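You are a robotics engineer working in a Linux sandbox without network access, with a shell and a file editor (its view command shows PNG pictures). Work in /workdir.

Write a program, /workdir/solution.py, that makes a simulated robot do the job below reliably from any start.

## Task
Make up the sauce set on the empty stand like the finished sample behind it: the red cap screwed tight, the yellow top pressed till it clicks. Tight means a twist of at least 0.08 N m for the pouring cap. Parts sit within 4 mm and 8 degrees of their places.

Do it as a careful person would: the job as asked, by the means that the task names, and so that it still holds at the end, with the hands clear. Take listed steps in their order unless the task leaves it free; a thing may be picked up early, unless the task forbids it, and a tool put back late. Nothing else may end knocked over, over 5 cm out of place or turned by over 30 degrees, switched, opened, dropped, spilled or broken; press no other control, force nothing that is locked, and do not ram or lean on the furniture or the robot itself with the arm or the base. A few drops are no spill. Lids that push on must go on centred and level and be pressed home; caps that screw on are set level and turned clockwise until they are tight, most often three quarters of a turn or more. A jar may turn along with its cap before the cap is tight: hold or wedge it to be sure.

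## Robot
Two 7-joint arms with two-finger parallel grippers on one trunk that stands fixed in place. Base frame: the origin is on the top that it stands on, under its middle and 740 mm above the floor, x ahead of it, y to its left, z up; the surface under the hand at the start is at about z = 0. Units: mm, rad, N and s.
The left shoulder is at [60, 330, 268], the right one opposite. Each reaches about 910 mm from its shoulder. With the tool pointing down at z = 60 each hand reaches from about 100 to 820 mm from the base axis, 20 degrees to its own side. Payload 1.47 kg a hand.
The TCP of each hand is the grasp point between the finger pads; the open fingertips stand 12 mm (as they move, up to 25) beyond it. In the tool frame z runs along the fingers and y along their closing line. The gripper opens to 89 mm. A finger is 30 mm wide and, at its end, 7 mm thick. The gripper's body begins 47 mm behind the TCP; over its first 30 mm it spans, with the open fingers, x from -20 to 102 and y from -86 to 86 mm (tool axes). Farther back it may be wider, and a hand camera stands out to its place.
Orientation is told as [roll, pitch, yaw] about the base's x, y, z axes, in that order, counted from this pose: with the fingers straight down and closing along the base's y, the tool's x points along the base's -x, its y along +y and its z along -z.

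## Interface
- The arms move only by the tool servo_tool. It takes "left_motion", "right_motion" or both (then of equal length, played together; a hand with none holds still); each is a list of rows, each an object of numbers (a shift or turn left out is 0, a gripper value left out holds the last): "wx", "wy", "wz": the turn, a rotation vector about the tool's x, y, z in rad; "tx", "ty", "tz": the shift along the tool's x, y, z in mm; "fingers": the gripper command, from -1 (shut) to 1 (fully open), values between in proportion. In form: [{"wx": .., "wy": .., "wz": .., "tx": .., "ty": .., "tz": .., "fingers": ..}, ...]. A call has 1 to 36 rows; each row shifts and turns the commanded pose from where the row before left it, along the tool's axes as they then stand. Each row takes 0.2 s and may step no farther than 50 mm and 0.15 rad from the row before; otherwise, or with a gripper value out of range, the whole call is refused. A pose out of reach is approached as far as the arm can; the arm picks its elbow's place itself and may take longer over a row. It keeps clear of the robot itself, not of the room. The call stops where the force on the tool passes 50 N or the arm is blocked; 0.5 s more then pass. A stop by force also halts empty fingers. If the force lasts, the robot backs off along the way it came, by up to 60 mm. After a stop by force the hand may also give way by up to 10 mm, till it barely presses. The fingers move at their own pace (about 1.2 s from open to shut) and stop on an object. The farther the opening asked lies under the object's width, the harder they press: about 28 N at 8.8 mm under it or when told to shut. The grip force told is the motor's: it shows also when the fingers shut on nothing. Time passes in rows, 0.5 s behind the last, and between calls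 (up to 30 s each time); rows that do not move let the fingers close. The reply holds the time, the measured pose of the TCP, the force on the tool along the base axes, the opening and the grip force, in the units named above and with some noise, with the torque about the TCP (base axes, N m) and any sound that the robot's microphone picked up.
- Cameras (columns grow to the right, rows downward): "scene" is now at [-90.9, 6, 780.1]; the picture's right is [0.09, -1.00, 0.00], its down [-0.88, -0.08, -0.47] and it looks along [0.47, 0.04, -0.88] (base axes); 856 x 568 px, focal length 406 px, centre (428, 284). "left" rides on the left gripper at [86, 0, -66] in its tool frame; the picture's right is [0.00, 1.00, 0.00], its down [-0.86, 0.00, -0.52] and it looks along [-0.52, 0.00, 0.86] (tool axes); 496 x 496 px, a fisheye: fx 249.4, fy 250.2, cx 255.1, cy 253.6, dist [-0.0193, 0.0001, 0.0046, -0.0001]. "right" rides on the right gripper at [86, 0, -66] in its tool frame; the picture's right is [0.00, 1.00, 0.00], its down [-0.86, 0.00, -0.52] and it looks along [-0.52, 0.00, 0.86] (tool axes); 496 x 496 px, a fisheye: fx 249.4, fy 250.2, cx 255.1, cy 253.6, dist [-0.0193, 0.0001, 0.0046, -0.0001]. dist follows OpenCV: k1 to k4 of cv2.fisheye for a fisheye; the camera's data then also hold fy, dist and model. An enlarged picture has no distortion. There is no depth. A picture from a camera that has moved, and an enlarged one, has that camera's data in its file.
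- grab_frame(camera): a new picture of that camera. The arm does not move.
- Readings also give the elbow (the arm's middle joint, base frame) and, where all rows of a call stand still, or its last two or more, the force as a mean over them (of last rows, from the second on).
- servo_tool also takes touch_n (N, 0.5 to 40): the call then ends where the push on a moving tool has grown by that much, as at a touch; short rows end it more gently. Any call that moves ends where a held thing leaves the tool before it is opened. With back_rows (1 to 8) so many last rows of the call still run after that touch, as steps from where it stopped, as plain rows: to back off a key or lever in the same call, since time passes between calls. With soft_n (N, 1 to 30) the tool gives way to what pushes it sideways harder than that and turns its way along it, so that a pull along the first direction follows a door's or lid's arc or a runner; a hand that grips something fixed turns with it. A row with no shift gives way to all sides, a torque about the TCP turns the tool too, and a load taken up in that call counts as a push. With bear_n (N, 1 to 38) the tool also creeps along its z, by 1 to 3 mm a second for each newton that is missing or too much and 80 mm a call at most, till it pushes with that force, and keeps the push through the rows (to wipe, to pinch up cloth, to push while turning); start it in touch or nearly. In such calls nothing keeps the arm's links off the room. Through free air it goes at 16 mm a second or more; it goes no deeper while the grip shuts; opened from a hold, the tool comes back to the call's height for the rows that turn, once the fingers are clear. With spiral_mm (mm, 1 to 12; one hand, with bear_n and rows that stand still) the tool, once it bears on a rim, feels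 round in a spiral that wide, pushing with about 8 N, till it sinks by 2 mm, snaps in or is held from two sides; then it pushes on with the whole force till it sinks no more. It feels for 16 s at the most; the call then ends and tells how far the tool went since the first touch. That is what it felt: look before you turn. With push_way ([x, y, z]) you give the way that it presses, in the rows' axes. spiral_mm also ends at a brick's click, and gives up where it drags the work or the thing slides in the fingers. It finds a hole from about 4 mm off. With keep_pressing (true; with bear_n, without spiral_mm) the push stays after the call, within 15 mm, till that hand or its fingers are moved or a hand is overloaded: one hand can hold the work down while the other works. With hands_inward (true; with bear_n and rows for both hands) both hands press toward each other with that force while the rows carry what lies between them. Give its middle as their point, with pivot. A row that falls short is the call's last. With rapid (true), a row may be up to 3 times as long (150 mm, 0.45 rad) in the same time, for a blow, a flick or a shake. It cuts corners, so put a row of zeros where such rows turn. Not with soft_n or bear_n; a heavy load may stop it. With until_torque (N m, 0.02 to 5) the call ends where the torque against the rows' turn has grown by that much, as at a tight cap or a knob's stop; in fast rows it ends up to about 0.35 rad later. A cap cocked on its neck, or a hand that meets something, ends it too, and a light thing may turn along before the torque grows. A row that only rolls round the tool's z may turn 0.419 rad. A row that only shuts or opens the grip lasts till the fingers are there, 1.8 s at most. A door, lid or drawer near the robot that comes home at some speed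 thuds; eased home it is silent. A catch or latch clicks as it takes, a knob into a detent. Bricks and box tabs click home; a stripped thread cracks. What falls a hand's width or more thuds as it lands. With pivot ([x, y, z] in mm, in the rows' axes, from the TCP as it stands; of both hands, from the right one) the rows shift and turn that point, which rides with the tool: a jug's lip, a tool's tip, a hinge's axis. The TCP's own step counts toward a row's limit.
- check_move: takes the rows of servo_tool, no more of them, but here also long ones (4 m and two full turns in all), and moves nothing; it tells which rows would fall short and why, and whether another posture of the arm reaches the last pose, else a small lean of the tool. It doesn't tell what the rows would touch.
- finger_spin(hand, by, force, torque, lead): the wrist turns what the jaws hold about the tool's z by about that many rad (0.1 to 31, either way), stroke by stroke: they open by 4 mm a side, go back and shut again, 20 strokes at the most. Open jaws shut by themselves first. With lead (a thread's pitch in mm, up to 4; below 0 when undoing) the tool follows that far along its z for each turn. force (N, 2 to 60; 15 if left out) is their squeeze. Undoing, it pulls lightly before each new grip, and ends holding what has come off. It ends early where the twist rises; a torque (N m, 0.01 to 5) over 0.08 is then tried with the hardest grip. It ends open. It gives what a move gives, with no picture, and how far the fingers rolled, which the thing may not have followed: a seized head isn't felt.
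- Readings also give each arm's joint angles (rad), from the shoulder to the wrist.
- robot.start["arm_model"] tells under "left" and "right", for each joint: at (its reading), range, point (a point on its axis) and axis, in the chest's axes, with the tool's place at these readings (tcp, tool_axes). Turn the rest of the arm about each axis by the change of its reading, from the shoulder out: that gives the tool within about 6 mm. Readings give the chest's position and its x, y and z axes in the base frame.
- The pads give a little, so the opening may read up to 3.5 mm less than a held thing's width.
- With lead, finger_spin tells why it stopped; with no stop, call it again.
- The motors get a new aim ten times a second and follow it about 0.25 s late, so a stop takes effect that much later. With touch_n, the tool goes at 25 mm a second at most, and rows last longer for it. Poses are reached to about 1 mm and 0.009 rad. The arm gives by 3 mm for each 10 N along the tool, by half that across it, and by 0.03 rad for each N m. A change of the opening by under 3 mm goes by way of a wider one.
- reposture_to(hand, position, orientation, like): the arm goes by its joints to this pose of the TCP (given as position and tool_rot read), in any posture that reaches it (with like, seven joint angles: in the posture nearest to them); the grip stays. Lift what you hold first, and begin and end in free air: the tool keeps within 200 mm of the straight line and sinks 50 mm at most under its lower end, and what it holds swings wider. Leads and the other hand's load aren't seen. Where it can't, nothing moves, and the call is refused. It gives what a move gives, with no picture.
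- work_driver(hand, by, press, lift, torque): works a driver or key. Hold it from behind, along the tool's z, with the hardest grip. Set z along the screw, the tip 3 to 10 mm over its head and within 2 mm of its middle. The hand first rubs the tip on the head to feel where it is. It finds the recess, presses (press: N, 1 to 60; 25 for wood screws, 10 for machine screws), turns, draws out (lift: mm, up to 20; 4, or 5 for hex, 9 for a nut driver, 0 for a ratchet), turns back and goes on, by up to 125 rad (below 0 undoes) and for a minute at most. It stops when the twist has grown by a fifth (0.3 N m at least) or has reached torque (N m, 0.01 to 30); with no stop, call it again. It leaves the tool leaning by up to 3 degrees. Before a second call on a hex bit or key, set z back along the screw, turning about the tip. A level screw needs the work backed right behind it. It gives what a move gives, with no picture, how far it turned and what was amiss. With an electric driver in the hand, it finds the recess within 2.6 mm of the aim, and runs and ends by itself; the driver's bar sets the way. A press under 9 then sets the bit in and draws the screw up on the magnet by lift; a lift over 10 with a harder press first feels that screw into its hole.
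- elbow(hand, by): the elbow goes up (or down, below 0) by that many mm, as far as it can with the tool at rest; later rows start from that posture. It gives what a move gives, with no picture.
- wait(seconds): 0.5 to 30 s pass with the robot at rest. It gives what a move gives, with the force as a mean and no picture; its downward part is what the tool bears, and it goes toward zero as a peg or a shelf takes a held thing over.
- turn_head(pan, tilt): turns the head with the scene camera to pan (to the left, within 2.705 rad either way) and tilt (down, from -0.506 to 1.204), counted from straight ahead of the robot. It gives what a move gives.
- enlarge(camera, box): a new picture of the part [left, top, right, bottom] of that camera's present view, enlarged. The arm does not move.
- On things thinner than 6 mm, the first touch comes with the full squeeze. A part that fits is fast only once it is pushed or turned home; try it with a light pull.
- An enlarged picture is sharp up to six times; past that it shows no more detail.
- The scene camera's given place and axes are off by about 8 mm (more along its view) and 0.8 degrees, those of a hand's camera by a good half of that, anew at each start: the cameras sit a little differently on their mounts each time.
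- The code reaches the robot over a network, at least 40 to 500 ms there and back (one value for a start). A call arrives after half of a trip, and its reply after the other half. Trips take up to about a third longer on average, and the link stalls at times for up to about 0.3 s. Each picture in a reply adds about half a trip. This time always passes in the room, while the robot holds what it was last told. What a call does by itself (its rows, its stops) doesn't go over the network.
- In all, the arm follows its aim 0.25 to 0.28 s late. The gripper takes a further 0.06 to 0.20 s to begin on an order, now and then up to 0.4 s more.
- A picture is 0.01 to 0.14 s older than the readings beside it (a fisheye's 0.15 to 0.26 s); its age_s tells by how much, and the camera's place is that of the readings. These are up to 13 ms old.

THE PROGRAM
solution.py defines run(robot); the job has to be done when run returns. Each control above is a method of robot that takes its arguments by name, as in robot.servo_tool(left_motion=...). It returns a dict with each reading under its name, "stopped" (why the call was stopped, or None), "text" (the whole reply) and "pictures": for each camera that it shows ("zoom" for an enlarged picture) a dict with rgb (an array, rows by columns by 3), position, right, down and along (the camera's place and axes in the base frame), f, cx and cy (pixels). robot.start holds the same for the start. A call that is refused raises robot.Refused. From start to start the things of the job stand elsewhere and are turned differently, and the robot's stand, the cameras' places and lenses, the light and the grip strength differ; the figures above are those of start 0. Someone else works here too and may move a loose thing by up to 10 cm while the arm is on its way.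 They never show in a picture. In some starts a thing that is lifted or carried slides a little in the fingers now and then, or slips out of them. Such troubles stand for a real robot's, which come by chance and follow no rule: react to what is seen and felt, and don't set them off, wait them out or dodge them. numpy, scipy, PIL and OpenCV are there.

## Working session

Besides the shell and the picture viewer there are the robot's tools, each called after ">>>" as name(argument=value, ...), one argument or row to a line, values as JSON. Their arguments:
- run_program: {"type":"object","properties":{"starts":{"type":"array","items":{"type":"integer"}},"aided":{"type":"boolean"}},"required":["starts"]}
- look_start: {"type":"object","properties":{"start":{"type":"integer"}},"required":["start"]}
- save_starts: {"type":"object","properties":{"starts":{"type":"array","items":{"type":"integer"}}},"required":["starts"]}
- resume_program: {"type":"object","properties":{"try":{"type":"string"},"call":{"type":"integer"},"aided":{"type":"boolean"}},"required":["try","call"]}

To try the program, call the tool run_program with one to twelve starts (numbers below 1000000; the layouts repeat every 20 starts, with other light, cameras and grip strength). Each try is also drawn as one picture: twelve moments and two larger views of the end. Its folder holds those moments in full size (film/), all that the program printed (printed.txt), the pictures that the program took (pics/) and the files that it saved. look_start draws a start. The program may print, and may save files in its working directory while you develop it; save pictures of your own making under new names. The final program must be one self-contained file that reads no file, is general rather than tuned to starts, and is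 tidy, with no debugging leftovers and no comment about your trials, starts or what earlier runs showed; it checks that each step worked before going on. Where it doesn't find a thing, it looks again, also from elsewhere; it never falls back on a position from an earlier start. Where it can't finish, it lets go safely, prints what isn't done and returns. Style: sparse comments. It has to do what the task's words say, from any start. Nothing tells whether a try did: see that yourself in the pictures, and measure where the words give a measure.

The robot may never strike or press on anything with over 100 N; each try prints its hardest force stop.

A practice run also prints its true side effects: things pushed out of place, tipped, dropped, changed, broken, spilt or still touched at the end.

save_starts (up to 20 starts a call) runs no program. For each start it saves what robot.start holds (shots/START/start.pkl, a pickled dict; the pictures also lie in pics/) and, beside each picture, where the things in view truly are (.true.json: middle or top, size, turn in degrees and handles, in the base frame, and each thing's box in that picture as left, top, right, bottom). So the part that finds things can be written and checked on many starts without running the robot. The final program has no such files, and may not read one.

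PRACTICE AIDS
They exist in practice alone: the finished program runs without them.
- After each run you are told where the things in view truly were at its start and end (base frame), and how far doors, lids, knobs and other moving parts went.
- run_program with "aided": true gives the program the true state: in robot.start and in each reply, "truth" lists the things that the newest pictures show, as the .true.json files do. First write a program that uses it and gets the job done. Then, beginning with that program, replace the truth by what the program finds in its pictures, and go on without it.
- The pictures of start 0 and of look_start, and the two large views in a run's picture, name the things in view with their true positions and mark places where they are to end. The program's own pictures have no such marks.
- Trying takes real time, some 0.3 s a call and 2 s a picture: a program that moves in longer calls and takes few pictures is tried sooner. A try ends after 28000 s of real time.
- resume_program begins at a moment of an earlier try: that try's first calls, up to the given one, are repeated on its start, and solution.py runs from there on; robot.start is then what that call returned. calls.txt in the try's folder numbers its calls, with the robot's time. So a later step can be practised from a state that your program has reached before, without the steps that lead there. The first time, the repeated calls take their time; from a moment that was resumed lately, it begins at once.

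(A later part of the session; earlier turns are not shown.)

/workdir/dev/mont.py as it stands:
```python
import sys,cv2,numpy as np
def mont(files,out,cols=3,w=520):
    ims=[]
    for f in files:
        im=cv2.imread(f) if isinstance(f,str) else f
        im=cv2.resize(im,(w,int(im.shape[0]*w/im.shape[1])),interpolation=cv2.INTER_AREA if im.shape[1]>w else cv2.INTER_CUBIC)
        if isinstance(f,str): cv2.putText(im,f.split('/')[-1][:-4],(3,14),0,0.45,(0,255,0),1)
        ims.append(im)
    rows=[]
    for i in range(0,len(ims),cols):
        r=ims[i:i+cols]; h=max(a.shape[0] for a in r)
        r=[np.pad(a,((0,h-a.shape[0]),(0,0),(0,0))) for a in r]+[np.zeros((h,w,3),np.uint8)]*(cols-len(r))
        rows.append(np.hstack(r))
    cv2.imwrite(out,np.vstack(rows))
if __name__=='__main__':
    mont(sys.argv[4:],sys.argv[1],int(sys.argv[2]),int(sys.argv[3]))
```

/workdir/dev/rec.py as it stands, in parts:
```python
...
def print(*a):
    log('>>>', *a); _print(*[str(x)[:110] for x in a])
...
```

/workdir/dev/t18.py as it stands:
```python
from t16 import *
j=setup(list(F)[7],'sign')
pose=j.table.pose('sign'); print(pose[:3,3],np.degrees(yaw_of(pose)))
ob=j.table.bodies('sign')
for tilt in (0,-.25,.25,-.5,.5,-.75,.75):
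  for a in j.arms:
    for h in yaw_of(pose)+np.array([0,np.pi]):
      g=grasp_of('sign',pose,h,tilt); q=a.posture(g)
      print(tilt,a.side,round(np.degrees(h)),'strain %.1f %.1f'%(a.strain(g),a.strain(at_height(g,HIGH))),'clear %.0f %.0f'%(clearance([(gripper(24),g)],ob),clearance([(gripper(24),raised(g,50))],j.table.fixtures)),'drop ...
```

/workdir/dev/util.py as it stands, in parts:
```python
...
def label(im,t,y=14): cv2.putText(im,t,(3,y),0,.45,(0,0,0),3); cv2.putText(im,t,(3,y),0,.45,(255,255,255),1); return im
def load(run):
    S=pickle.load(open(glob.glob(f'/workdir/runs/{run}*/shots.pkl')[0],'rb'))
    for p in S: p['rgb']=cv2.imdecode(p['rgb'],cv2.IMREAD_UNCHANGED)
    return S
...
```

```bash
cd /workdir && cat layouts.txt | head -80; ls shots; ls runs/020_start4 runs/020_start4/pics | head -30; du -sh runs/* | tail -20; df -h /workdir
```

```text
--- 0 [372.6, 274.7, 353.2] [383.3, -79.6, 320.4] [0.087, 1.08] [-90.9   6.  780.1] 405.7 [0.1, -0.0, 267.9]
    mustard pot [434.0, -171.0, 23.0] [40.0, 40.0, 46.0] -32.0 0 [0.0, 46.0] {}
    mustard pot lid [476.0, 98.0, 14.0] [41.0, 41.0, 27.0] -76.0 0 [0.0, 27.0] {}
    pouring cap [213.0, 164.0, 17.0] [34.0, 34.0, 34.0] -40.0 0 [0.0, 34.0] {}
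    sample card [580.0, -180.0, 35.0] [160.0, 50.0, 70.0] -90.0 0 [0.0, 70.0] {}
    sample mustard pot [564.0, 30.0, 33.0] [40.0, 40.0, 46.0] -90.0 0 [10.0, 56.0] {}
    sample mustard pot lid [564.0, 30.0, 63.0] [41.0, 41.0, 27.0] -90.0 0 [49.0, 76.0] {}
    sample pouring cap [564.0, 162.0, 101.0] [34.0, 34.0, 34.0] -90.0 0 [84.0, 118.0] {}
    sample shaker top [564.0, 94.0, 69.0] [37.0, 37.0, 14.0] 0.0 0 [62.0, 76.0] {}
    sample toothpick pot [564.0, -30.0, 43.0] [28.0, 28.0, 65.0] -90.0 0 [10.0, 75.0] {}
    sauce bottle [260.0, -216.0, 44.0] [48.0, 48.0, 87.0] 34.0 0 [0.0, 87.0] {}
    sauce stand [340.0, 87.0, 15.0] [256.0, 100.0, 30.0] -84.0 0 [0.0, 30.0] {}
    shaker top [178.0, -215.0, 7.0] [37.0, 37.0, 14.0] 169.0 0 [0.0, 14.0] {}
    sign holder [261.0, 344.0, 12.0] [70.0, 60.0, 24.0] -68.0 0 [0.0, 24.0] {}
    spice tin [353.0, 323.0, 31.0] [36.0, 36.0, 61.0] 80.0 0 [0.0, 61.0] {}
    table number sign [261.0, 344.0, 66.0] [46.0, 6.0, 116.0] -68.0 0 [8.0, 124.0] {}
    toothpick pot [469.0, 266.0, 33.0] [28.0, 28.0, 65.0] -18.0 0 [0.0, 65.0] {}
--- 1 [376.1, 269.6, 296.2] [450.9, -103.9, 266.5] [0.017, 1.072] [-90.    1.2 780.8] 333.5 [0.0, 0.1, 268.1]
    mustard pot [196.0, -164.0, 23.0] [40.0, 40.0, 46.0] 95.0 0 [0.0, 46.0] {}
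    mustard pot lid [430.0, 27.0, 14.0] [41.0, 41.0, 27.0] -66.0 0 [0.0, 27.0] {}
    pouring cap [279.0, 250.0, 17.0] [34.0, 34.0, 34.0] -61.0 0 [0.0, 34.0] {}
    sample mustard pot [564.0, -20.0, 33.0] [40.0, 40.0, 46.0] -90.0 0 [10.0, 56.0] {}
    sample mustard pot lid [564.0, -20.0, 63.0] [41.0, 41.0, 27.0] -90.0 0 [49.0, 76.0] {}
    sample pouring cap [564.0, 112.0, 101.0] [34.0, 34.0, 34.0] -90.0 0 [84.0, 118.0] {}
    sample shaker top [564.0, 44.0, 69.0] [37.0, 37.0, 14.0] 0.0 0 [62.0, 76.0] {}
    sample spice tin [564.0, 44.0, 41.0] [36.0, 36.0, 61.0] 0.0 0 [10.0, 71.0] {}
    sample table number sign [614.0, 20.0, 68.0] [46.0, 6.0, 116.0] -90.0 0 [10.0, 126.0] {}
    sample toothpick pot [564.0, -80.0, 43.0] [28.0, 28.0, 65.0] -90.0 0 [10.0, 75.0] {}
    sauce bottle [408.0, -193.0, 44.0] [48.0, 48.0, 87.0] -84.0 0 [0.0, 87.0] {}
    sauce stand [289.0, 34.0, 15.0] [256.0, 100.0, 30.0] -104.0 0 [0.0, 30.0] {}
    shaker top [292.0, -254.0, 7.0] [37.0, 37.0, 14.0] 59.0 0 [0.0, 14.0] {}
    spice tin [430.0, 351.0, 31.0] [36.0, 36.0, 61.0] 158.0 0 [0.0, 61.0] {}
    table number sign [271.0, 356.0, 66.0] [46.0, 6.0, 116.0] -87.0 0 [8.0, 124.0] {}
    toothpick pot [457.0, 149.0, 33.0] [28.0, 28.0, 65.0] -32.0 0 [0.0, 65.0] {}
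--- 2 [460.1, 50.7, 246.3] [354.5, -297.6, 330.0] [-0.143, 1.107] [-93.4  -9.6 778.3] 341.7 [0.0, 0.0, 268.0]
    mustard pot [151.0, -128.0, 23.0] [40.0, 40.0, 46.0] 119.0 0 [0.0, 46.0] {}
    mustard pot lid [329.0, -247.0, 14.0] [41.0, 41.0, 27.0] -160.0 0 [0.0, 27.0] {}
    pouring cap [192.0, 195.0, 17.0] [34.0, 34.0, 34.0] -161.0 0 [0.0, 34.0] {}
    sample mustard pot [564.0, -70.0, 33.0] [40.0, 40.0, 46.0] -90.0 0 [10.0, 56.0] {}
    sample mustard pot lid [564.0, -70.0, 63.0] [41.0, 41.0, 27.0] -90.0 0 [49.0, 76.0] {}
    sample pouring cap [564.0, 62.0, 101.0] [34.0, 34.0, 34.0] -90.0 0 [84.0, 118.0] {}
    sample sauce bottle [564.0, 62.0, 54.0] [48.0, 48.0, 87.0] -90.0 0 [10.0, 97.0] {}
    sample shaker top [564.0, -6.0, 69.0] [37.0, 37.0, 14.0] 0.0 0 [62.0, 76.0] {}
    sample spice tin [564.0, -6.0, 41.0] [36.0, 36.0, 61.0] 0.0 0 [10.0, 71.0] {}
    sample table number sign [614.0, -30.0, 68.0] [46.0, 6.0, 116.0] -90.0 0 [10.0, 126.0] {}
    sauce bottle [202.0, -413.0, 44.0] [48.0, 48.0, 87.0] 149.0 0 [0.0, 87.0] {}
    sauce stand [295.0, -21.0, 15.0] [256.0, 100.0, 30.0] -93.0 0 [0.0, 30.0] {}
    shaker top [201.0, -257.0, 7.0] [37.0, 37.0, 14.0] -92.0 0 [0.0, 14.0] {}
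    spice tin [422.0, 93.0, 31.0] [36.0, 36.0, 61.0] -5.0 0 [0.0, 61.0] {}
    table number sign [293.0, 282.0, 66.0] [46.0, 6.0, 116.0] -93.0 0 [8.0, 124.0] {}
    toothpick pot [400.0, 14.0, 33.0] [28.0, 28.0, 65.0] -11.0 0 [0.0, 65.0] {}
--- 3 [442.0, 137.3, 289.5] [429.7, -172.2, 284.0] [-0.161, 1.122] [-94.8 -10.6 777.2] 332.4 [0.1, -0.1, 268.1]
    mustard pot [456.0, -111.0, 23.0] [40.0, 40.0, 46.0] -95.0 0 [0.0, 46.0] {}
    mustard pot lid [441.0, 189.0, 14.0] [41.0, 41.0, 27.0] -161.0 0 [0.0, 27.0] {}
    pouring cap [312.0, 127.0, 17.0] [34.0, 34.0, 34.0] -136.0 0 [0.0, 34.0] {}
    sample pouring cap [564.0, 62.0, 101.0] [34.0, 34.0, 34.0] -90.0 0 [84.0, 118.0] {}
    sauce bottle [168.0, -244.0, 44.0] [48.0, 48.0, 87.0] 84.0 0 [0.0, 87.0] {}
    sauce stand [301.0, -46.0, 15.0] [256.0, 100.0, 30.0] -90.0 0 [0.0, 30.0] {}
    shaker top [420.0, -229.0, 7.0] [37.0, 37.0, 14.0] -53.0 0 [0.0, 14.0] {}
    spice tin [132.0, 66.0, 31.0] [36.0, 36.0, 61.0] 23.0 0 [0.0, 61.0] {}
    table number sign [271.0, 279.0, 66.0] [46.0, 6.0, 116.0] -93.0 0 [8.0, 124.0] {}
    toothpick pot [385.0, 19.0, 33.0] [28.0, 28.0, 65.0] -168.0 0 [0.0, 65.0] {}
--- 4 [437.3, 151.4, 269.8] [375.8, -269.1, 334.7] [0.106, 1.122] [-94.3   7.  777.3] 372.7 [-0.0, 0.1, 268.1]
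    mustard pot [217.0, -257.0, 23.0] [40.0, 40.0, 46.0] 91.0 0 [0.0, 46.0] {}
    mustard pot lid [132.0, 30.0, 14.0] [41.0, 41.0, 27.0] 101.0 0 [0.0, 27.0] {}
    pouring cap [376.0, 74.0, 17.0] [34.0, 34.0, 34.0] -84.0 0 [0.0, 34.0] {}
    sample pouring cap [564.0, 62.0, 101.0] [34.0, 34.0, 34.0] -90.0 0 [84.0, 118.0] {}
    sample table number sign [614.0, -30.0, 68.0] [46.0, 6.0, 116.0] -90.0 0 [10.0, 126.0] {}
    sauce bottle [399.0, -140.0, 44.0] [48.0, 48.0, 87.0] -52.0 0 [0.0, 87.0] {}
    sauce stand [279.0, -58.0, 15.0] [256.0, 100.0, 30.0] -87.0 0 [0.0, 30.0] {}
    shaker top [311.0, -311.0, 7.0] [37.0, 37.0, 14.0] 68.0 0 [0.0, 14.0] {}
    spice tin [396.0, -20.0, 31.0] [36.0, 36.0, 61.0] 126.0 0 [0.0, 61.0] {}
    table number sign [228.0, 290.0, 66.0] [46.0, 6.0, 116.0] -118.0 0 [8.0, 124.0] {}
    toothpick pot [396.0, 130.0, 33.0] [28.0, 28.0, 65.0] 129.0 0 [0.0, 65.0] {}
--- 5 [427.1, 178.7, 306.6] [377.9, -102.6, 344.3] [-0.059, 1.157] [-96.8  -3.8 775.1] 412.9 [0.0, -0.1, 267.8]
    mustard pot [343.0, -283.0, 23.0] [40.0, 40.0, 46.0] 106.0 0 [0.0, 46.0] {}
    mustard pot lid [296.0, 86.0, 14.0] [41.0, 41.0, 27.0] 59.0 0 [0.0, 27.0] {}
    pouring cap [90.0, 25.0, 17.0] [34.0, 34.0, 34.0] -52.0 0 [0.0, 34.0] {}
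    sample pouring cap [514.0, 62.0, 101.0] [34.0, 34.0, 34.0] -90.0 0 [84.0, 118.0] {}
    sauce bottle [72.0, -208.0, 44.0] [48.0, 48.0, 87.0] 79.0 0 [0.0, 87.0] {}
0
1
10
11
12
13
14
15
16
17
18
19
2
3
4
5
6
7
8
9
runs/020_start4:
calls.txt
film.png
printed.txt
solution.py
9.4M	runs/018_start37
9.8M	runs/018_start38
9.8M	runs/018_start39
9.9M	runs/018_start40
33M	runs/019_start0
35M	runs/019_start1
33M	runs/019_start2
37M	runs/019_start3
35M	runs/020_start0
36M	runs/020_start10
39M	runs/020_start11
1.6M	runs/020_start12
33M	runs/020_start13
35M	runs/020_start3
1.6M	runs/020_start4
35M	runs/020_start5
34M	runs/020_start6
1.6M	runs/020_start7
32M	runs/020_start8
37M	runs/020_start9
Filesystem      Size  Used Avail Use% Mounted on
/dev/vda        252G  2.3G   79G   3% /ls: cannot access 'runs/020_start4/pics': No such file or directory
```

```bash
cd /workdir && for s in 4 12 7; do echo == $s; awk '/STEP sign/{f=1} f{print; n++} n>42{exit}' runs/020_start$s/printed.txt | cut -c1-200; done
```

```text
== 4
 588.0 #340 STEP sign 588.0
 588.0 #340 grasp sign 6.57 ('left', 63.63880481984976, 0.2500000000000002)
 595.4 #347 measure sign 0.84 [-0.4  -0.52  0.  ] [ 0.  0. -0.]
 597.7 #349 measure sign 0.84 [-0.06  0.01  0.  ] [ 0.  0. -0.]
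 602.4 #352 measure sign 0.86 [-0.18 -0.3   0.  ] [ 0. -0.  0.]
 604.5 #353 gripped sign 6.0 26.8
 604.5 #354 measure sign 0.85 [ 0.1  -0.21  0.  ] [-0. -0. -0.]
 607.1 #355    HELD sign [229. 292. 118.] 6.0 26.8 [-0.1  0.3 -0.3]
 609.4 #356    HELD sign [229. 291. 143.] 6.0 27.0 [-0.1  0.2  0.3]
 614.9 #357    HELD sign [230. 292. 260.] 6.0 26.6 [ 0.3  0.4 -1.2]
 614.9 #358    TRUTH held sign err [ -0.17  -2.04 -19.79] tilt 1 vs 0.26 yaw 93.0 vs -87.51
 614.9 #359    TRUTH held sign err [ -0.17  -2.04 -19.79] tilt 1 vs 0.26 yaw 93.0 vs -87.51
 614.9 #359 hold sign 0.85 [ -1.82  -0.08 -20.23] 0.85 [ -1.71  -2.25 -19.67] [-0.68  0.08 -0.  ]
 620.5 #360    HELD sign [311. -62. 261.] 6.0 26.7 [-0.4 -0.3 -0.6]
 620.5 #361    TRUTH held sign err [ 1.27 -2.66  0.43] tilt 1 vs 0.19 yaw 93.0 vs -87.43
 620.5 #361 hold sign 0.83 [-0.66 -0.03  0.66] 0.82 [-0.4  -2.06  1.02] [-0.72 -0.12  0.  ]
 620.5 #361 measure stand 0.78 [-0.78  0.45  0.  ] [0. 0. 0.]
 622.4 #362    HELD sign [314. -62. 172.] 6.0 27.2 [ 0.3 -0.3 -0.6]
 623.5 #363    HELD sign [314. -62. 172.] 6.0 27.0 [-0.2  1.  -1.3]
 624.7 #364    HELD sign [313. -61. 162.] 6.0 27.6 [-0.5  0.1 -0.2]
 625.8 #365    HELD sign [314. -60. 162.] 6.0 27.5 [-0.5  0.   0.8]
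 626.9 #366    HELD sign [313. -60. 162.] 6.0 27.7 [-0.3 -0.5  0.1]
 628.7 #367    HELD sign [313. -61. 162.] 6.0 26.9 [-0.6  0.1 -0.3]
 628.7 #367 down sign True 19.43 [0.1 0.4 1. ] [0.73 0.18]
 630.6 #368    HELD sign [314. -61. 159.] 6.0 27.8 [0.1 0.4 1. ]
 630.6 #369    TRUTH held sign err [ 1.33 -2.49  0.28] tilt 1 vs 0.15 yaw 93.0 vs -87.43
 630.6 #369 hold sign 0.85 [-0.12 -0.01 -0.35] 0.87 [-0.1  -1.69 -0.61] [-0.91  0.18 -0.  ]
 630.6 #369 measure stand 0.77 [ 0.26 -0.38  0.  ] [0. 0. 0.]
 632.5 #370    HELD sign [314. -61. 171.] 6.0 27.3 [ 0.  -0.1 -0.4]
 633.7 #371    HELD sign [314. -61. 171.] 6.0 27.4 [-0.2 -0.1 -0.5]
 635.0 #372    HELD sign [314. -62. 163.] 6.0 27.3 [ 0.2  0.1 -1. ]
 636.1 #373    HELD sign [314. -62. 163.] 6.0 27.0 [ 0.8  0.5 -0.4]
 637.1 #374    HELD sign [314. -61. 163.] 6.0 27.6 [ 0.3 -0.4 -0.3]
 638.2 #375    HELD sign [314. -61. 163.] 6.0 27.4 [-0.3 -0.6 -1.1]
 639.3 #376    HELD sign [314. -62. 162.] 6.0 27.8 [ 0.2 -0.3 -0.8]
 641.2 #377    HELD sign [315. -61. 163.] 6.0 27.3 [ 0.3 -0.3 -1.3]
 641.2 #377 down sign True 19.68 [-0.1 -0.3 -0.7] [1.1  0.41]
 643.1 #378    HELD sign [315. -61. 159.] 6.0 27.8 [-0.1 -0.3 -0.7]
 643.1 #379    TRUTH held sign err [ 2.09 -2.27 -0.07] tilt 1 vs 0.15 yaw 93.0 vs -86.92
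 643.1 #379 hold sign 0.86 [ 0.15  0.01 -0.3 ] 0.87 [ 0.25 -1.7   0.05] [-0.72  0.13 -0.  ]
 643.1 #379 measure stand 0.77 [-0.07  0.3   0.  ] [ 0.  0. -0.]
 645.0 #380    HELD sign [314. -61. 172.] 6.0 27.8 [0.8 0.4 0. ]
 646.1 #381    HELD sign [314. -61. 172.] 6.0 27.4 [ 0.5  0.8 -0.3]
== 12
 530.3 #302 STEP sign 530.3
 530.3 #302 grasp sign 2.95 ('left', 59.438492817352945, 0.0)
 537.9 #309 measure sign 0.85 [-0.21 -0.39  0.  ] [-0.01  0.    0.  ]
 540.0 #311 measure sign 0.84 [-0.05 -0.07  0.  ] [-0.  0.  0.]
 543.8 #313 measure sign 0.89 [-0.15  0.04  0.  ] [-0.  0. -0.]
 548.1 #316 gripped sign 6.0 26.9
 548.1 #317 measure sign 0.88 [-2.11 -3.43  0.  ] [ 0.    0.   -0.01]
 550.9 #318    HELD sign [299. 279. 114.] 6.0 26.9 [ 0.4 -0.2  0.1]
 553.2 #319    HELD sign [298. 279. 138.] 6.0 27.4 [ 0.2  0.3 -0.2]
 558.5 #320    HELD sign [300. 278. 256.] 6.0 27.5 [ 0.   0.1 -0.4]
 558.5 #321    TRUTH held sign err [ 0.92 -4.73 -5.67] tilt 0 vs 0.05 yaw 98.0 vs -82.9
 558.5 #322    TRUTH held sign err [ 0.92 -4.73 -5.67] tilt 0 vs 0.05 yaw 98.0 vs -82.9
 558.5 #322 hold sign 0.84 [ -1.07  -0.14 -11.98] 0.83 [ -0.62  -2.79 -12.59] [-1.24 -0.21 -0.  ]
 564.9 #323    HELD sign [386. -32. 256.] 6.0 27.0 [-0.6  0.7  0.4]
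 564.9 #324    TRUTH held sign err [ 1.99 -5.18  6.41] tilt 0 vs 0.05 yaw 98.0 vs -82.78
 564.9 #324 hold sign 0.87 [-0.1  -0.01 -5.27] 0.85 [ 0.26 -1.59 -4.52] [-1.09 -0.25  0.  ]
 564.9 #324 measure stand 0.84 [-0.59  0.15  0.  ] [0. 0. 0.]
 566.9 #325    HELD sign [390. -31. 160.] 6.0 26.8 [ 0.  -0.7 -0.7]
 568.0 #326    HELD sign [390. -31. 160.] 6.0 27.6 [ 0.3 -0.8  0.1]
 569.1 #327    HELD sign [389. -32. 158.] 6.0 28.0 [ 0.3 -0.1  0. ]
 570.3 #328    HELD sign [389. -30. 156.] 6.0 26.9 [-0.2  0.5 -0.5]
 571.4 #329    HELD sign [389. -32. 156.] 6.0 27.2 [-0.4 -0.6  0.4]
 572.5 #330    HELD sign [390. -30. 156.] 6.0 26.7 [-0.3  0.5 -0.1]
 573.7 #331    HELD sign [388. -30. 156.] 6.0 27.0 [ 0.1 -0.6  0. ]
 577.3 #332    HELD sign [388. -33. 156.] 6.0 27.0 [ 0.4  0.9 -1. ]
 577.3 #332 down sign True 8.82 [ 0.7 -0.2  0.9] [1.32 1.71]
 579.2 #333    HELD sign [390. -30. 142.] 6.0 27.5 [ 0.7 -0.2  0.9]
 579.2 #334    TRUTH held sign err [ 2.09 -5.07 11.58] tilt 0 vs 0.32 yaw 98.0 vs -82.95
 579.2 #334 hold sign 0.85 [-0.12 -0.02 -0.5 ] 0.83 [ 0.19 -1.35 -0.26] [-1.22 -0.28  0.  ]
 579.2 #334 measure stand 0.82 [ 0.13 -0.08  0.  ] [0. 0. 0.]
 581.2 #335    HELD sign [390. -30. 166.] 6.0 27.3 [ 0.1  0.5 -0.2]
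 582.4 #336    HELD sign [390. -30. 167.] 6.0 27.1 [-0.4 -0.8  0.1]
 583.5 #337    HELD sign [388. -30. 157.] 6.0 27.3 [0.2 1.4 0.3]
 584.6 #338    HELD sign [389. -32. 156.] 6.0 27.3 [-0.2  1.1 -0.1]
 585.7 #339    HELD sign [389. -30. 157.] 6.0 27.1 [-0.5 -0.4 -1. ]
 589.5 #340    HELD sign [389. -30. 156.] 6.0 27.7 [-0.8  0.1  0.2]
 589.5 #340 down sign True 8.22 [-1.3 -0.2  0.8] [-0.57 -1.45]
 591.4 #341    HELD sign [389. -32. 142.] 6.0 27.2 [-1.3 -0.2  0.8]
 591.4 #342    TRUTH held sign err [ 1.9  -5.39 12.08] tilt 0 vs 0.09 yaw 98.0 vs -82.96
 591.4 #342 hold sign 0.86 [0.12 0.02 4.42] 0.85 [ 0.61 -2.49  3.3 ] [-1.63 -0.31 -0.  ]
 591.4 #342 measure stand 0.79 [-0.13  0.1   0.  ] [ 0.  0. -0.]
 593.5 #343    HELD sign [388. -32. 165.] 6.0 27.6 [ 0.1  0.4 -0.7]
 594.6 #344    HELD sign [388. -32. 165.] 6.0 27.1 [ 0.5  0.  -0.4]
== 7
 703.0 #413 STEP sign 703.0
 703.0 #413 grasp sign 3.91 ('left', 93.4341301736711, 2.1073424255447017e-08)
 713.8 #421 measure sign 0.83 [ 0.02 -0.53  0.  ] [-0.01  0.    0.  ]
 715.8 #423 measure sign 0.84 [-0.06  0.03  0.  ] [-0. -0. -0.]
 720.6 #426 measure sign 0.82 [-0.75 -0.39  0.  ] [ 0.01  0.   -0.02]
 723.7 #428 gripped sign 6.0 24.1
 723.7 #429 measure sign 0.84 [ 0.84 -7.04  0.  ] [-0.05 -0.    0.01]
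 726.4 #430    HELD sign [247. 232. 114.] 6.0 24.1 [ 1.  -0.6 -0.1]
 728.7 #431    HELD sign [248. 231. 140.] 6.0 24.6 [-0.5 -0.1 -0.1]
 735.0 #432    HELD sign [248. 231. 256.] 6.0 24.2 [-0.4  0.1 -1. ]
 735.0 #433    TRUTH held sign err [ 1.75 -5.8   0.85] tilt 3 vs 0.07 yaw 90.0 vs 89.98
 735.0 #434    TRUTH held sign err [ 1.75 -5.8   0.85] tilt 3 vs 0.07 yaw 90.0 vs 89.98
 735.0 #434 hold sign 0.87 [ 1.74 -0.01 -3.04] 0.89 [ 1.96 -6.01 -0.72] [-1.89 -0.01 -0.  ]
 741.6 #435    HELD sign [347.  -6. 257.] 6.0 24.2 [ 0.6  0.8 -0.5]
 741.6 #436    TRUTH held sign err [-0.49 -6.19  3.39] tilt 3 vs 0.07 yaw 90.0 vs 90.1
 741.6 #436 hold sign 0.89 [-0.02  0.   -0.52] 0.93 [-0.24 -8.69  3.43] [-2.46  0.03 -0.  ]
 741.6 #436 measure stand 0.77 [-0.97  0.3   0.  ] [ 0.  0. -0.]
 743.5 #437    HELD sign [347.  -6. 151.] 6.0 24.8 [-0.2 -0.1  0. ]
 744.6 #438    HELD sign [347.  -6. 152.] 6.0 24.2 [ 0.   0.5 -0.6]
 747.0 #439    HELD sign [345.  -6. 143.] 6.0 24.5 [1.3 0.  0.1]
 747.0 #439 down sign True 15.18 [ 1.1 -0.3 -0.1] [-0.01 -0.37]
 748.9 #440    HELD sign [346.  -6. 135.] 6.0 23.8 [ 1.1 -0.3 -0.1]
 748.9 #441    TRUTH held sign err [-0.1  -6.19  3.52] tilt 3 vs 0.07 yaw 89.0 vs 89.58
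 748.9 #441 hold sign 0.9 [ 0.17 -0.   -0.27] 0.93 [-0.07 -8.53  3.66] [-2.39  0.02 -0.  ]
 748.9 #441 measure stand 0.78 [ 0.13 -0.02  0.  ] [0. 0. 0.]
 750.7 #442    HELD sign [345.  -7. 153.] 6.0 23.9 [-0.2 -0.1 -0.7]
 751.8 #443    HELD sign [345.  -7. 153.] 6.0 24.3 [ 0.1  0.8 -0.5]
 753.0 #444    HELD sign [345.  -5. 143.] 6.0 24.7 [-0.5  0.4  0.7]
 754.1 #445    HELD sign [345.  -7. 143.] 6.0 24.0 [ 0.1  0.7 -0.3]
 755.2 #446    HELD sign [346.  -6. 144.] 6.0 24.2 [-0.4 -0.7 -0.8]
 757.8 #447    HELD sign [346.  -6. 144.] 6.0 24.1 [ 0.   0.5 -0.8]
 757.8 #447 down sign True 14.91 [0.9 0.  0.2] [0.61 0.93]
 759.8 #448    HELD sign [346.  -5. 135.] 6.0 24.5 [0.9 0.  0.2]
 759.8 #449    TRUTH held sign err [-0.04 -6.19  4.19] tilt 3 vs 0.16 yaw 90.0 vs 90.04
 759.8 #449 hold sign 0.9 [ 0.2  -0.    0.47] 0.93 [ 0.01 -8.12  4.17] [-2.32  0.02  0.  ]
 759.8 #449 measure stand 0.79 [0.19 0.19 0.  ] [ 0.  0. -0.]
 761.6 #450    HELD sign [346.  -6. 152.] 6.0 24.4 [ 0.2  0.2 -0.8]
 762.8 #451    HELD sign [346.  -6. 152.] 6.0 24.0 [ 0.  -0.1  0. ]
 763.9 #452    HELD sign [346.  -6. 143.] 6.0 24.1 [-0.4 -0.6 -0.2]
 766.3 #453    HELD sign [346.  -6. 143.] 6.0 24.1 [-0.3  0.1 -0.1]
 766.3 #453 down sign True 15.38 [-0.9  0.7  0.1] [-0.19 -1.04]
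 768.2 #454    HELD sign [345.  -7. 135.] 6.0 24.2 [-0.9  0.7  0.1]
 768.2 #455    TRUTH held sign err [-0.84 -6.29  3.92] tilt 3 vs 0.16 yaw 90.0 vs 89.98
```

```bash
cd /workdir && export OMP_NUM_THREADS=1 OPENBLAS_NUM_THREADS=1 && cat > dev/t20.py <<'E'
from util import *
S=load(sys.argv[1]); ims=[]
n0=[p['n'] for p in S if p['held'] and p['held'][0]=='sign'][0]
for p in S:
    if n0-22<=p['n']<=n0+22:
        im=cv2.resize(p['rgb'][:,:,::-1],(400,400)); ims.append(label(im.copy(),'%d %s'%(p['n'],p['hand'])))
cv2.imwrite('dev/m.png',np.vstack([np.hstack((ims+[ims[0]*0]*4)[i:i+4]) for i in range(0,len(ims),4)]))
E
cd dev && python3 t20.py 020_start0 && cd .. && python3 - <<'E'
import cv2
print(cv2.imread('/workdir/dev/m.png') is not None, cv2.imread('/workdir/dev/dev/m.png') is not None)
E
PYTHONPATH=dev python3 dev/t20.py 020_start0
```

```text
True False[ WARN:0@0.040] global loadsave.cpp:275 findDecoder imread_('/workdir/dev/dev/m.png'): can't open/read file: check file path/integrity
Traceback (most recent call last):
  File "/workdir/dev/t20.py", line 1, in <module>
    from util import *
  File "/workdir/dev/util.py", line 2, in <module>
    from mont import mont
  File "/workdir/dev/mont.py", line 1, in <module>
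    import sys,cv2,numpy as np
ModuleNotFoundError: No module named 'cv2'
```

```bash
cd /workdir && export OMP_NUM_THREADS=1 OPENBLAS_NUM_THREADS=1 && python3 dev/t20.py 020_start0; cat dev/mont.py dev/t10.py
```

```text
import sys,cv2,numpy as np
def mont(files,out,cols=3,w=520):
    ims=[]
    for f in files:
        im=cv2.imread(f) if isinstance(f,str) else f
        im=cv2.resize(im,(w,int(im.shape[0]*w/im.shape[1])),interpolation=cv2.INTER_AREA if im.shape[1]>w else cv2.INTER_CUBIC)
        if isinstance(f,str): cv2.putText(im,f.split('/')[-1][:-4],(3,14),0,0.45,(0,255,0),1)
        ims.append(im)
    rows=[]
    for i in range(0,len(ims),cols):
        r=ims[i:i+cols]; h=max(a.shape[0] for a in r)
        r=[np.pad(a,((0,h-a.shape[0]),(0,0),(0,0))) for a in r]+[np.zeros((h,w,3),np.uint8)]*(cols-len(r))
        rows.append(np.hstack(r))
    cv2.imwrite(out,np.vstack(rows))
if __name__=='__main__':
    mont(sys.argv[4:],sys.argv[1],int(sys.argv[2]),int(sys.argv[3]))
from util import *
from multiprocessing import Pool
F=pickle.load(open('dev/fixes.pkl','rb'))
def places(step): return level(grid(np.arange(30,640,step),span(520,step)),0)
def world(T):
    W={n:tpose(T[t]) for n,t in TN.items() if t in T}
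    t=[(NT[k[7:]],v) for k,v in T.items() if k.startswith('sample ') and k[7:] in NT][0]
    W['sample']=upright((*t[1]['centre'][:2],0),-np.pi/2)@inv(frame(HOMES[t[0]][:3,3]*[1,1,0])); W['card']=W['sample']@frame((250,0,0)); return W
def one(run):
    FIX=F[run]; S=load(run); W=world(S[-1]['truth']); out=[]
    fixed=[(MAST,np.eye(4)),(PEDESTAL,frame((60,330,0))),(PEDESTAL,frame((60,-330,0)))]
    for i,p in enumerate(S):
        sc=p['hand']=='scene'
        if p['box'] is not None: continue
        if p['tag']=='cal' and i not in (5,7,15,17): continue
        v=mkview(p,FIX[p['hand']])
        for n in (['stand','sample'] if sc else ['signpost','bottle','tin','pot','picks','lid','cap','top']):
            tp=W['holder' if n=='signpost' else n]; sh=SHAPES[n]
            oth=fixed+[(SHAPES[m],W[m]) for m in ['stand','sample','card']+(['tin','pot','bottle','picks'] if n in('cap','top','lid') else []) if not sc]
            t=time.time(); pl=places(5 if sh.round else 10); pl=pl[norm(pl-v.eye,axis=1)<(2000 if sc else 560)]
            c=candidates(v,sh,pl,oth); t=time.time()-t
            ex=v.exposure(sh,tp,fixed+[(SHAPES[m],W[m]) for m in W if m!=n and not(n=='signpost' and m in('sign','holder'))])
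            out.append((run,i,n,ex,norm(tp[:3,3]-v.eye),t,[(m,apart(q,tp),np.degrees(wrap(yaw_of(q)-yaw_of(tp))),q[:2,3],v.colouring(sh,q)[0]) for m,q in c]))
    return out
if __name__=='__main__':
    cv2.setNumThreads(1)
    R=sum(Pool(2).map(one,list(F)[:int(sys.argv[1])]),[]); pickle.dump(R,open('dev/det.pkl','wb'))
```

View /workdir/dev/m.png

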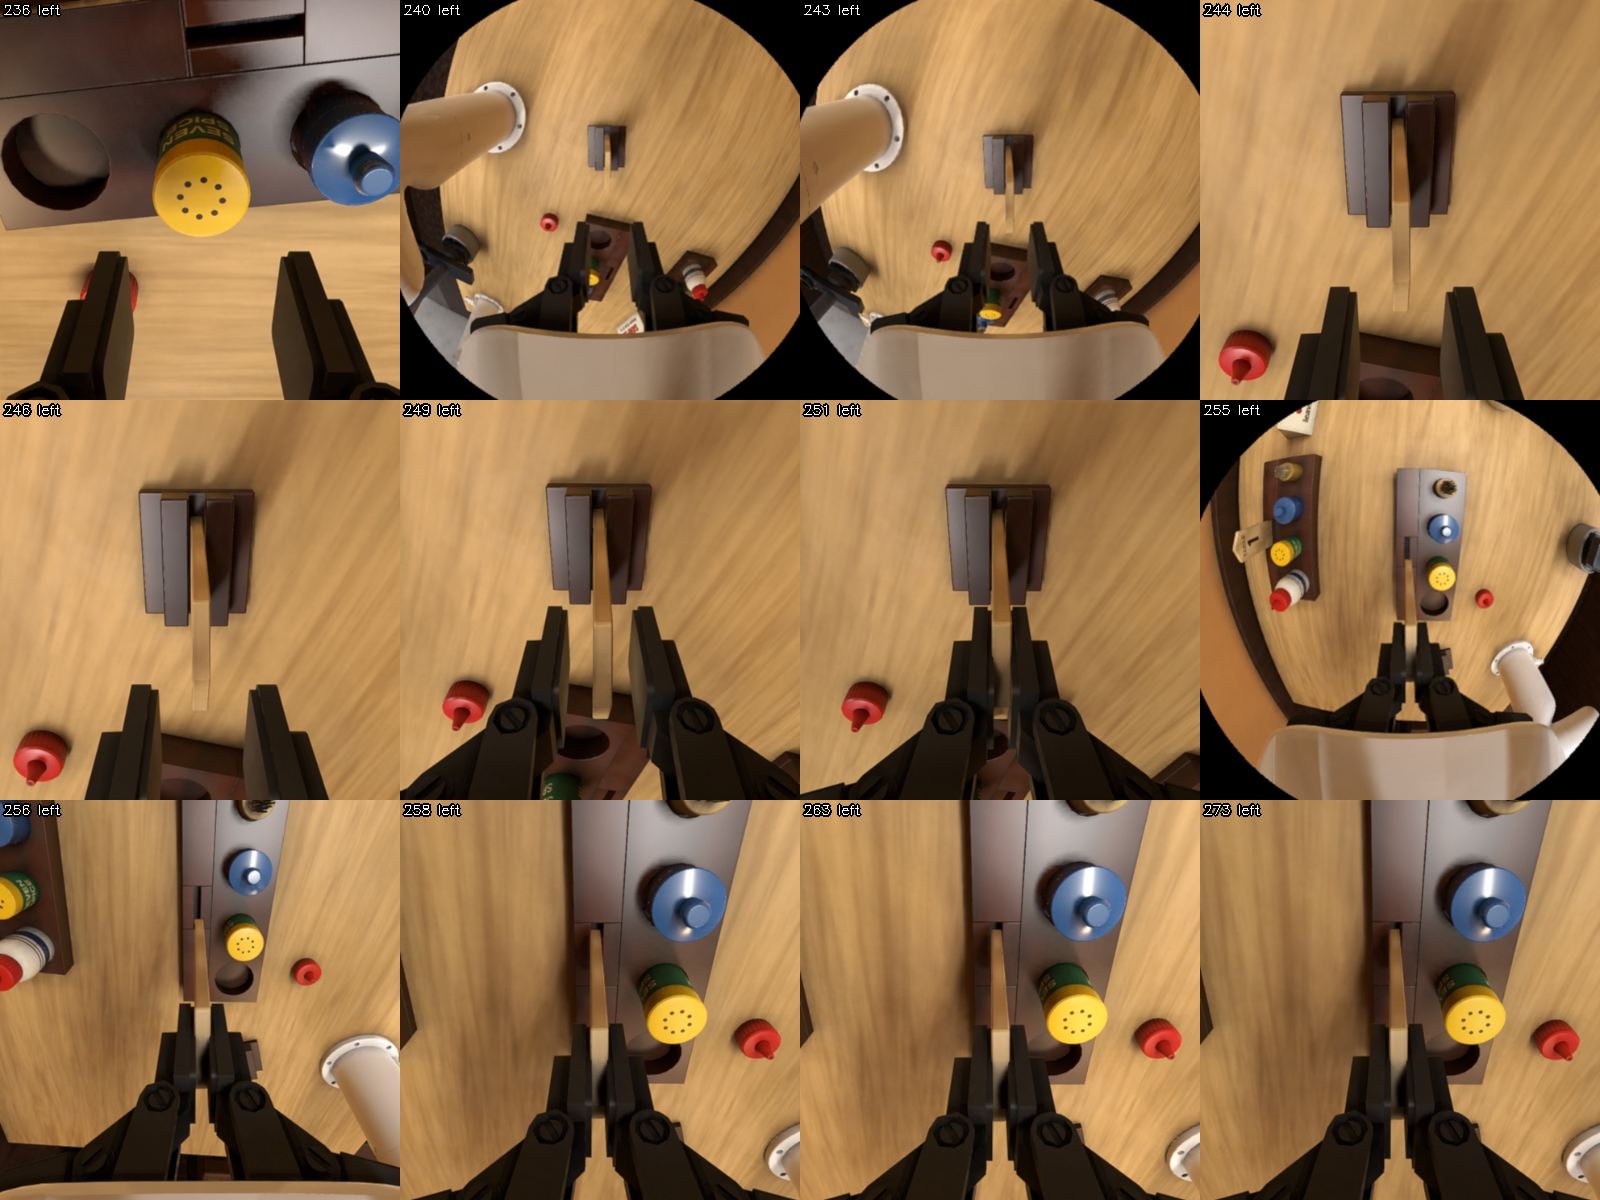

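```bash
cd /workdir && export OMP_NUM_THREADS=1 OPENBLAS_NUM_THREADS=1 && awk '/STEP sign/{f=1} f{print; n++} n>30{exit}' runs/020_start8/printed.txt | cut -c1-520; python3 dev/t18.py; grep -h "down .* False" runs/020*/printed.txt runs/019*/printed.txt | cut -c1-100; grep -v '^ *[0-9.]* #' runs/020*/printed.txt | cut -c1-200 | uniq -c
```

```text
 701.7 #373 STEP sign 701.7
 701.7 #373 grasp sign 10.78 ('left', 127.18316467301293, 0.7000000000000002)
 704.8 #374 split jump left [242.2  66.9 250.3] [151.32 412.01 250.  ]
 711.5 #379    REPLY check_move {'left hand would fall short': "row 1 (row 1: the arm would meet the robot's body; short by 13.0 mm and 0.0 rad; another posture of the arm reaches the last pose)"}
sign: the left arm cannot take the table sign that way
 717.9 #381 STEP sign 717.9
 717.9 #381 grasp sign 11.79 ('left', -52.99335743685944, 0.7000000000000007)
 717.9 #381 split jump left [296.3 627.6 289.6] [162.14 397.33 250.  ]
 722.0 #383 split jump left [244.8 499.4 269.3] [162.14 397.33 250.  ]
sign: reposture_to was refused: it found no way there; nothing moved
 727.9 #386 STEP sign 727.9
 727.9 #386 grasp sign 11.79 ('left', -52.99335743685944, 0.7000000000000007)
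 727.9 #386 split jump left [296.1 627.9 289.9] [162.14 397.33 250.  ]
 732.0 #388 split jump left [245.5 499.4 270.1] [162.14 397.33 250.  ]
sign: reposture_to was refused: it found no way there; nothing moved
 737.8 #391 STEP sign 737.8
 737.8 #391 grasp sign 11.79 ('left', -52.99335743685944, 0.7000000000000007)
 737.8 #391 split jump left [296.4 627.7 289.9] [162.14 397.33 250.  ]
 742.0 #393 split jump left [244.9 499.8 269.8] [162.14 397.33 250.  ]
sign: reposture_to was refused: it found no way there; nothing moved
 747.9 #396 STEP sign 747.9
 747.9 #396 grasp sign 11.79 ('left', -52.99335743685944, 0.7000000000000007)
 747.9 #396 split jump left [296.4 627.4 289.9] [162.14 397.33 250.  ]
 752.0 #398 split jump left [245.7 499.3 269.8] [162.14 397.33 250.  ]
sign: reposture_to was refused: it found no way there; nothing moved
 758.0 #401 STEP sign 758.0
 758.0 #401 grasp sign 11.79 ('left', -52.99335743685944, 0.7000000000000007)
 758.0 #401 split jump left [296.4 627.7 289.8] [162.14 397.33 250.  ]
 762.2 #403 split jump left [244.7 499.5 269.8] [162.14 397.33 250.  ]
sign: reposture_to was refused: it found no way there; nothing moved
Not done: sign
[157. 405.   8.] -52.99999999999999
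0 left -53 strain inf 0.6 clear 5 5 drop 1.9 [-0.66 -1.68  0.    3.26  0.    1.56 -1.58] fb 123
0 left 127 strain inf 0.6 clear 5 5 drop 1.9 [-0.66 -1.68  0.    3.26  0.    1.56  1.56] fb 123
0 right -53 strain inf inf clear 5 5 drop 3.0 None fb 741
0 right 127 strain inf inf clear 5 5 drop 3.0 None fb 741
-0.25 left -53 strain inf 0.1 clear 5 5 drop 1.5 [-0.21 -1.5   0.05  3.22 -0.18  1.52 -1.11] fb 138
-0.25 left 127 strain inf 2.8 clear 5 5 drop 1.5 [-1.1  -1.48 -0.05  3.22  0.18  1.51  1.09] fb 139
-0.25 right -53 strain 9.4 inf clear 5 5 drop 3.1 [1.38 0.98 0.01 0.93 0.2  1.07 2.23] fb 697
-0.25 right 127 strain inf inf clear 5 5 drop 3.1 None fb 788
0.25 left -53 strain inf 2.8 clear 5 5 drop 2.1 [-1.1  -1.48 -0.05  3.22  0.18  1.51 -2.05] fb 139
0.25 left 127 strain inf 0.1 clear 5 5 drop 2.1 [-0.21 -1.49  0.05  3.22 -0.18  1.52  2.03] fb 138
0.25 right -53 strain inf inf clear 5 5 drop 2.7 None fb 788
0.25 right 127 strain 9.2 inf clear 5 5 drop 2.7 [ 1.38  0.98  0.01  0.93  0.2   1.06 -0.91] fb 697
-0.5 left -53 strain 2.1 0.2 clear 6 6 drop 1.4 [ 0.07 -1.11  0.07  3.14 -0.3   1.46 -0.74] fb 174
-0.5 left 127 strain 5.4 4.3 clear 7 7 drop 1.4 [-1.38 -1.09 -0.07  3.13  0.3   1.46  0.73] fb 176
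-0.5 right -53 strain 8.1 7.9 clear 6 6 drop 2.9 [1.32 0.83 0.04 1.26 0.5  0.78 1.95] fb 658
-0.5 right 127 strain inf inf clear 7 7 drop 2.9 None fb 835
0.5 left -53 strain 5.4 4.7 clear 7 7 drop 2.5 [-1.38 -1.09 -0.07  3.13  0.3   1.46 -2.41] fb 176
0.5 left 127 strain 2.1 0.6 clear 6 6 drop 2.5 [ 0.07 -1.1   0.07  3.14 -0.3   1.46  2.4 ] fb 174
0.5 right -53 strain inf inf clear 7 7 drop 2.9 None fb 835
0.5 right 127 strain 8.1 7.9 clear 6 6 drop 2.9 [ 1.32  0.83  0.04  1.26  0.5   0.78 -1.19] fb 658
-0.75 left -53 strain 1.1 0.2 clear 8 9 drop 1.5 [ 0.24 -0.7   0.08  3.02 -0.37  1.46 -0.48] fb 214
-0.75 left 127 strain 1.0 0.2 clear 11 11 drop 1.5 [-1.53 -0.68 -0.08  3.02  0.37  1.45  0.47] fb 217
-0.75 right -53 strain 7.2 7.2 clear 8 9 drop 3.1 [1.26 0.78 0.09 1.42 0.92 0.66 1.56] fb 628
-0.75 right 127 strain inf inf clear 11 11 drop 3.1 None fb 876
0.75 left -53 strain 1.8 1.3 clear 11 11 drop 2.6 [-1.54 -0.68 -0.08  3.02  0.37  1.45 -2.67] fb 217
0.75 left 127 strain 1.8 1.3 clear 8 9 drop 2.6 [ 0.24 -0.7   0.08  3.02 -0.37  1.46  2.66] fb 214
0.75 right -53 strain inf inf clear 11 11 drop 3.4 None fb 876
0.75 right 127 strain 7.2 7.2 clear 8 9 drop 3.4 [ 1.26  0.78  0.09  1.42  0.92  0.66 -1.59] fb 628
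 336.8 #171 down lid False -0.47 [ 0.2 -0.5 -0.2] [0.54 0.39]
 563.8 #309 down sign False -0.94 [-0.7 -0.3  1.9] [0.17 0.64]
 167.1 #89 down bottle False -2.1 [-0.2 -0.9 -2. ] [-0.11  0.64]
 127.6 #66 down tin False 0.64 [-0.8  0.3  0. ] [ 0.32 -1.4 ]
 277.9 #157 down picks False -1.6 [-0.1  1.1 -0.2] [-0.37  1.25]
 709.5 #416 down sign False -1.25 [ 0.3 -0.1 -0.8] [-0.21  1.71]
 176.8 #95 down bottle False -1.01 [ 0.2  0.3 -2. ] [0.08 0.92]
 815.5 #488 down sign False -1.5 [ 0.2 -0.5 -0.9] [0.33 0.64]
 173.3 #97 down bottle False -0.3 [0.  0.2 1.2]
 597.9 #368 down top False -0.8 [-0.2 -0.4  2.3]
      2 runs/020_start0/printed.txt:bottle: reposture_to was refused: it found no way there; nothing moved
      1 runs/020_start0/printed.txt:The sauce set is made up.
      1 runs/020_start10/printed.txt:The sauce set is made up.
      1 runs/020_start11/printed.txt:cap: the red cap is not where it was
      1 runs/020_start11/printed.txt:cap: the red cap or a thing beside it has moved
      1 runs/020_start11/printed.txt:The sauce set is made up.
      1 runs/020_start12/printed.txt:tin: the spice tin is not where it was
      1 runs/020_start12/printed.txt:tin: the spice tin or a thing beside it has moved
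      1 runs/020_start12/printed.txt:sign: the table sign does not go in
      1 runs/020_start12/printed.txt:sign: the table sign is not where it was
      1 runs/020_start12/printed.txt:tin: the spice tin could not be set down from that grip
      4 runs/020_start12/printed.txt:sign: the table sign is not where it was
      1 runs/020_start12/printed.txt:Not done: sign
      1 runs/020_start13/printed.txt:The sauce set is made up.
      1 runs/020_start3/printed.txt:bottle: the sauce bottle is not where it was
      1 runs/020_start3/printed.txt:The sauce set is made up.
      1 runs/020_start4/printed.txt:top: the yellow top is not where it was
      1 runs/020_start4/printed.txt:top: the yellow top or a thing beside it has moved
      1 runs/020_start4/printed.txt:sign: the table sign does not go in
      1 runs/020_start4/printed.txt:sign: the table sign is not where it was
      4 runs/020_start4/printed.txt:sign: the table sign is not between the fingers
      1 runs/020_start4/printed.txt:Not done: sign
      1 runs/020_start5/printed.txt:The sauce set is made up.
      1 runs/020_start6/printed.txt:The sauce set is made up.
      1 runs/020_start7/printed.txt:tin: the spice tin does not sit right
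      1 runs/020_start7/printed.txt:pot: the mustard pot is not where it was
      1 runs/020_start7/printed.txt:pot: the mustard pot or a thing beside it has moved
      1 runs/020_start7/printed.txt:The sauce set is made up.
      1 runs/020_start8/printed.txt:bottle: the sauce bottle or the stand is gone from its place
      1 runs/020_start8/printed.txt:sign: the left arm cannot take the table sign that way
      5 runs/020_start8/printed.txt:sign: reposture_to was refused: it found no way there; nothing moved
      1 runs/020_start8/printed.txt:Not done: sign
      1 runs/020_start9/printed.txt:pot: the mustard pot is not where it was
      1 runs/020_start9/printed.txt:pot: the mustard pot or a thing beside it has moved
      1 runs/020_start9/printed.txt:The sauce set is made up.
```

```bash
cd /workdir && grep "table number sign\|^---" layouts.txt | grep -v sample | cut -c1-90 | paste - - | awk '{print $2, $(NF-12), $(NF-11), $(NF-10), $(NF-9),$(NF-8),$(NF-7),$(NF-6),$(NF-5),$(NF-4),$(NF-3)}' | head -30; grep -h "grasp sign" runs/020*/printed.txt | cut -c1-120; python3 - <<'E'
import pickle,numpy as np
np.set_printoptions(precision=2,suppress=True)
s=pickle.load(open('/workdir/shots/8/start.pkl','rb'))
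m=s['arm_model']['left']
for k in m: print(k,np.array(m[k]))
E
```

```text
0 number sign [261.0, 344.0, 66.0] [46.0, 6.0, 116.0] -68.0 0
1 number sign [271.0, 356.0, 66.0] [46.0, 6.0, 116.0] -87.0 0
2 number sign [293.0, 282.0, 66.0] [46.0, 6.0, 116.0] -93.0 0
3 number sign [271.0, 279.0, 66.0] [46.0, 6.0, 116.0] -93.0 0
4 number sign [228.0, 290.0, 66.0] [46.0, 6.0, 116.0] -118.0 0
5 number sign [290.0, 209.0, 66.0] [46.0, 6.0, 116.0] -77.0 0
6 number sign [394.0, 194.0, 66.0] [46.0, 6.0, 116.0] -114.0 0
7 number sign [247.0, 233.0, 66.0] [46.0, 6.0, 116.0] -86.0 0
8 number sign [157.0, 405.0, 66.0] [46.0, 6.0, 116.0] -53.0 0
9 number sign [384.0, 262.0, 66.0] [46.0, 6.0, 116.0] -92.0 0
10 number sign [317.0, 308.0, 66.0] [46.0, 6.0, 116.0] -124.0 0
11 number sign [388.0, 232.0, 66.0] [46.0, 6.0, 116.0] -71.0 0
12 number sign [300.0, 280.0, 66.0] [46.0, 6.0, 116.0] -121.0 0
13 number sign [290.0, 272.0, 66.0] [46.0, 6.0, 116.0] -89.0 0
14 number sign [351.0, 367.0, 66.0] [46.0, 6.0, 116.0] -127.0 0
15 number sign [400.0, 117.0, 66.0] [46.0, 6.0, 116.0] -65.0 0
16 number sign [299.0, 383.0, 66.0] [46.0, 6.0, 116.0] -92.0 0
17 number sign [334.0, 415.0, 66.0] [46.0, 6.0, 116.0] -79.0 0
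18 number sign [287.0, 346.0, 66.0] [46.0, 6.0, 116.0] -76.0 0
19 number sign [307.0, 257.0, 66.0] [46.0, 6.0, 116.0] -93.0 0
 447.9 #236 grasp sign 4.14 ('left', 112.21026163246194, 0.0)
 679.9 #410 grasp sign 2.67 ('left', -123.55168821987084, 1.4901161193847656e-08)
 526.8 #319 grasp sign 3.5 ('left', -71.79108478233327, 0.0)
 530.3 #302 grasp sign 2.95 ('left', 59.438492817352945, 0.0)
 739.7 #432 grasp sign 2.97 ('left', -121.71103298868384, 0.0)
 915.5 #545 grasp sign 3.83 ('left', -122.1224731632549, 0.0)
 944.5 #563 grasp sign 3.79 ('left', -122.83054910438759, 0.0)
 966.3 #578 grasp sign 3.81 ('left', -122.99841455046528, 0.0)
 990.2 #595 grasp sign 3.75 ('left', -121.57689132997187, 0.0)
 649.9 #379 grasp sign 3.88 ('left', -89.28926527360426, 0.0)
 591.8 #377 grasp sign 4.9 ('left', 87.7382869331703, 1.4901161193847656e-08)
 588.0 #340 grasp sign 6.57 ('left', 63.63880481984976, 0.2500000000000002)
 768.3 #464 grasp sign 6.54 ('left', 62.320679957004224, 0.25000000000000067)
 853.1 #522 grasp sign 6.81 ('left', 62.6433671991284, 0.2500000000000002)
 885.1 #544 grasp sign 6.83 ('left', 62.90800437582294, 0.25000000000000067)
 907.9 #561 grasp sign 6.8 ('left', 62.220459715257036, 0.2500000000000002)
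 929.2 #577 grasp sign 6.8 ('left', 62.96534422833015, 0.2500000000000002)
 597.5 #348 grasp sign 5.28 ('left', -76.58823806700312, 0.0)
 541.9 #344 grasp sign 3.29 ('left', -111.60069002886769, 0.0)
 703.0 #413 grasp sign 3.91 ('left', 93.4341301736711, 2.1073424255447017e-08)
 701.7 #373 grasp sign 10.78 ('left', 127.18316467301293, 0.7000000000000002)
 717.9 #381 grasp sign 11.79 ('left', -52.99335743685944, 0.7000000000000007)
 727.9 #386 grasp sign 11.79 ('left', -52.99335743685944, 0.7000000000000007)
 737.8 #391 grasp sign 11.79 ('left', -52.99335743685944, 0.7000000000000007)
 747.9 #396 grasp sign 11.79 ('left', -52.99335743685944, 0.7000000000000007)
 758.0 #401 grasp sign 11.79 ('left', -52.99335743685944, 0.7000000000000007)
 523.6 #326 grasp sign 3.11 ('left', 88.97133972807266, 0.0)
at [ 1.03 -0.68 -0.85  2.22 -0.49  1.43 -2.75]
range [[-3.05  3.05]
 [-2.02  2.06]
 [-3.05  3.05]
 [-0.05  3.16]
 [-3.05  3.05]
 [-1.66  3.11]
 [-3.05  3.05]]
point [[ 60.  330.    0. ]
 [ 60.  330.    0. ]
 [-33.9 487.8 228.4]
 [ 13.7 484.6 250.2]
 [350.3 386.2 268.9]
 [350.3 386.2 268.9]
 [420.6 357.4 171.9]]
axis [[ 0.    0.   -1.  ]
 [ 0.86  0.51  0.  ]
 [ 0.32 -0.54 -0.78]
 [ 0.27  0.84 -0.47]
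 [-0.92  0.38  0.14]
 [ 0.38  0.93 -0.  ]
 [ 0.    0.    1.  ]]
slides [False False False False False False False]
tcp [420.5 357.3  22.1]
tool_axes [[-1. -0.  0.]
 [-0.  1. -0.]
 [-0. -0. -1.]]
```

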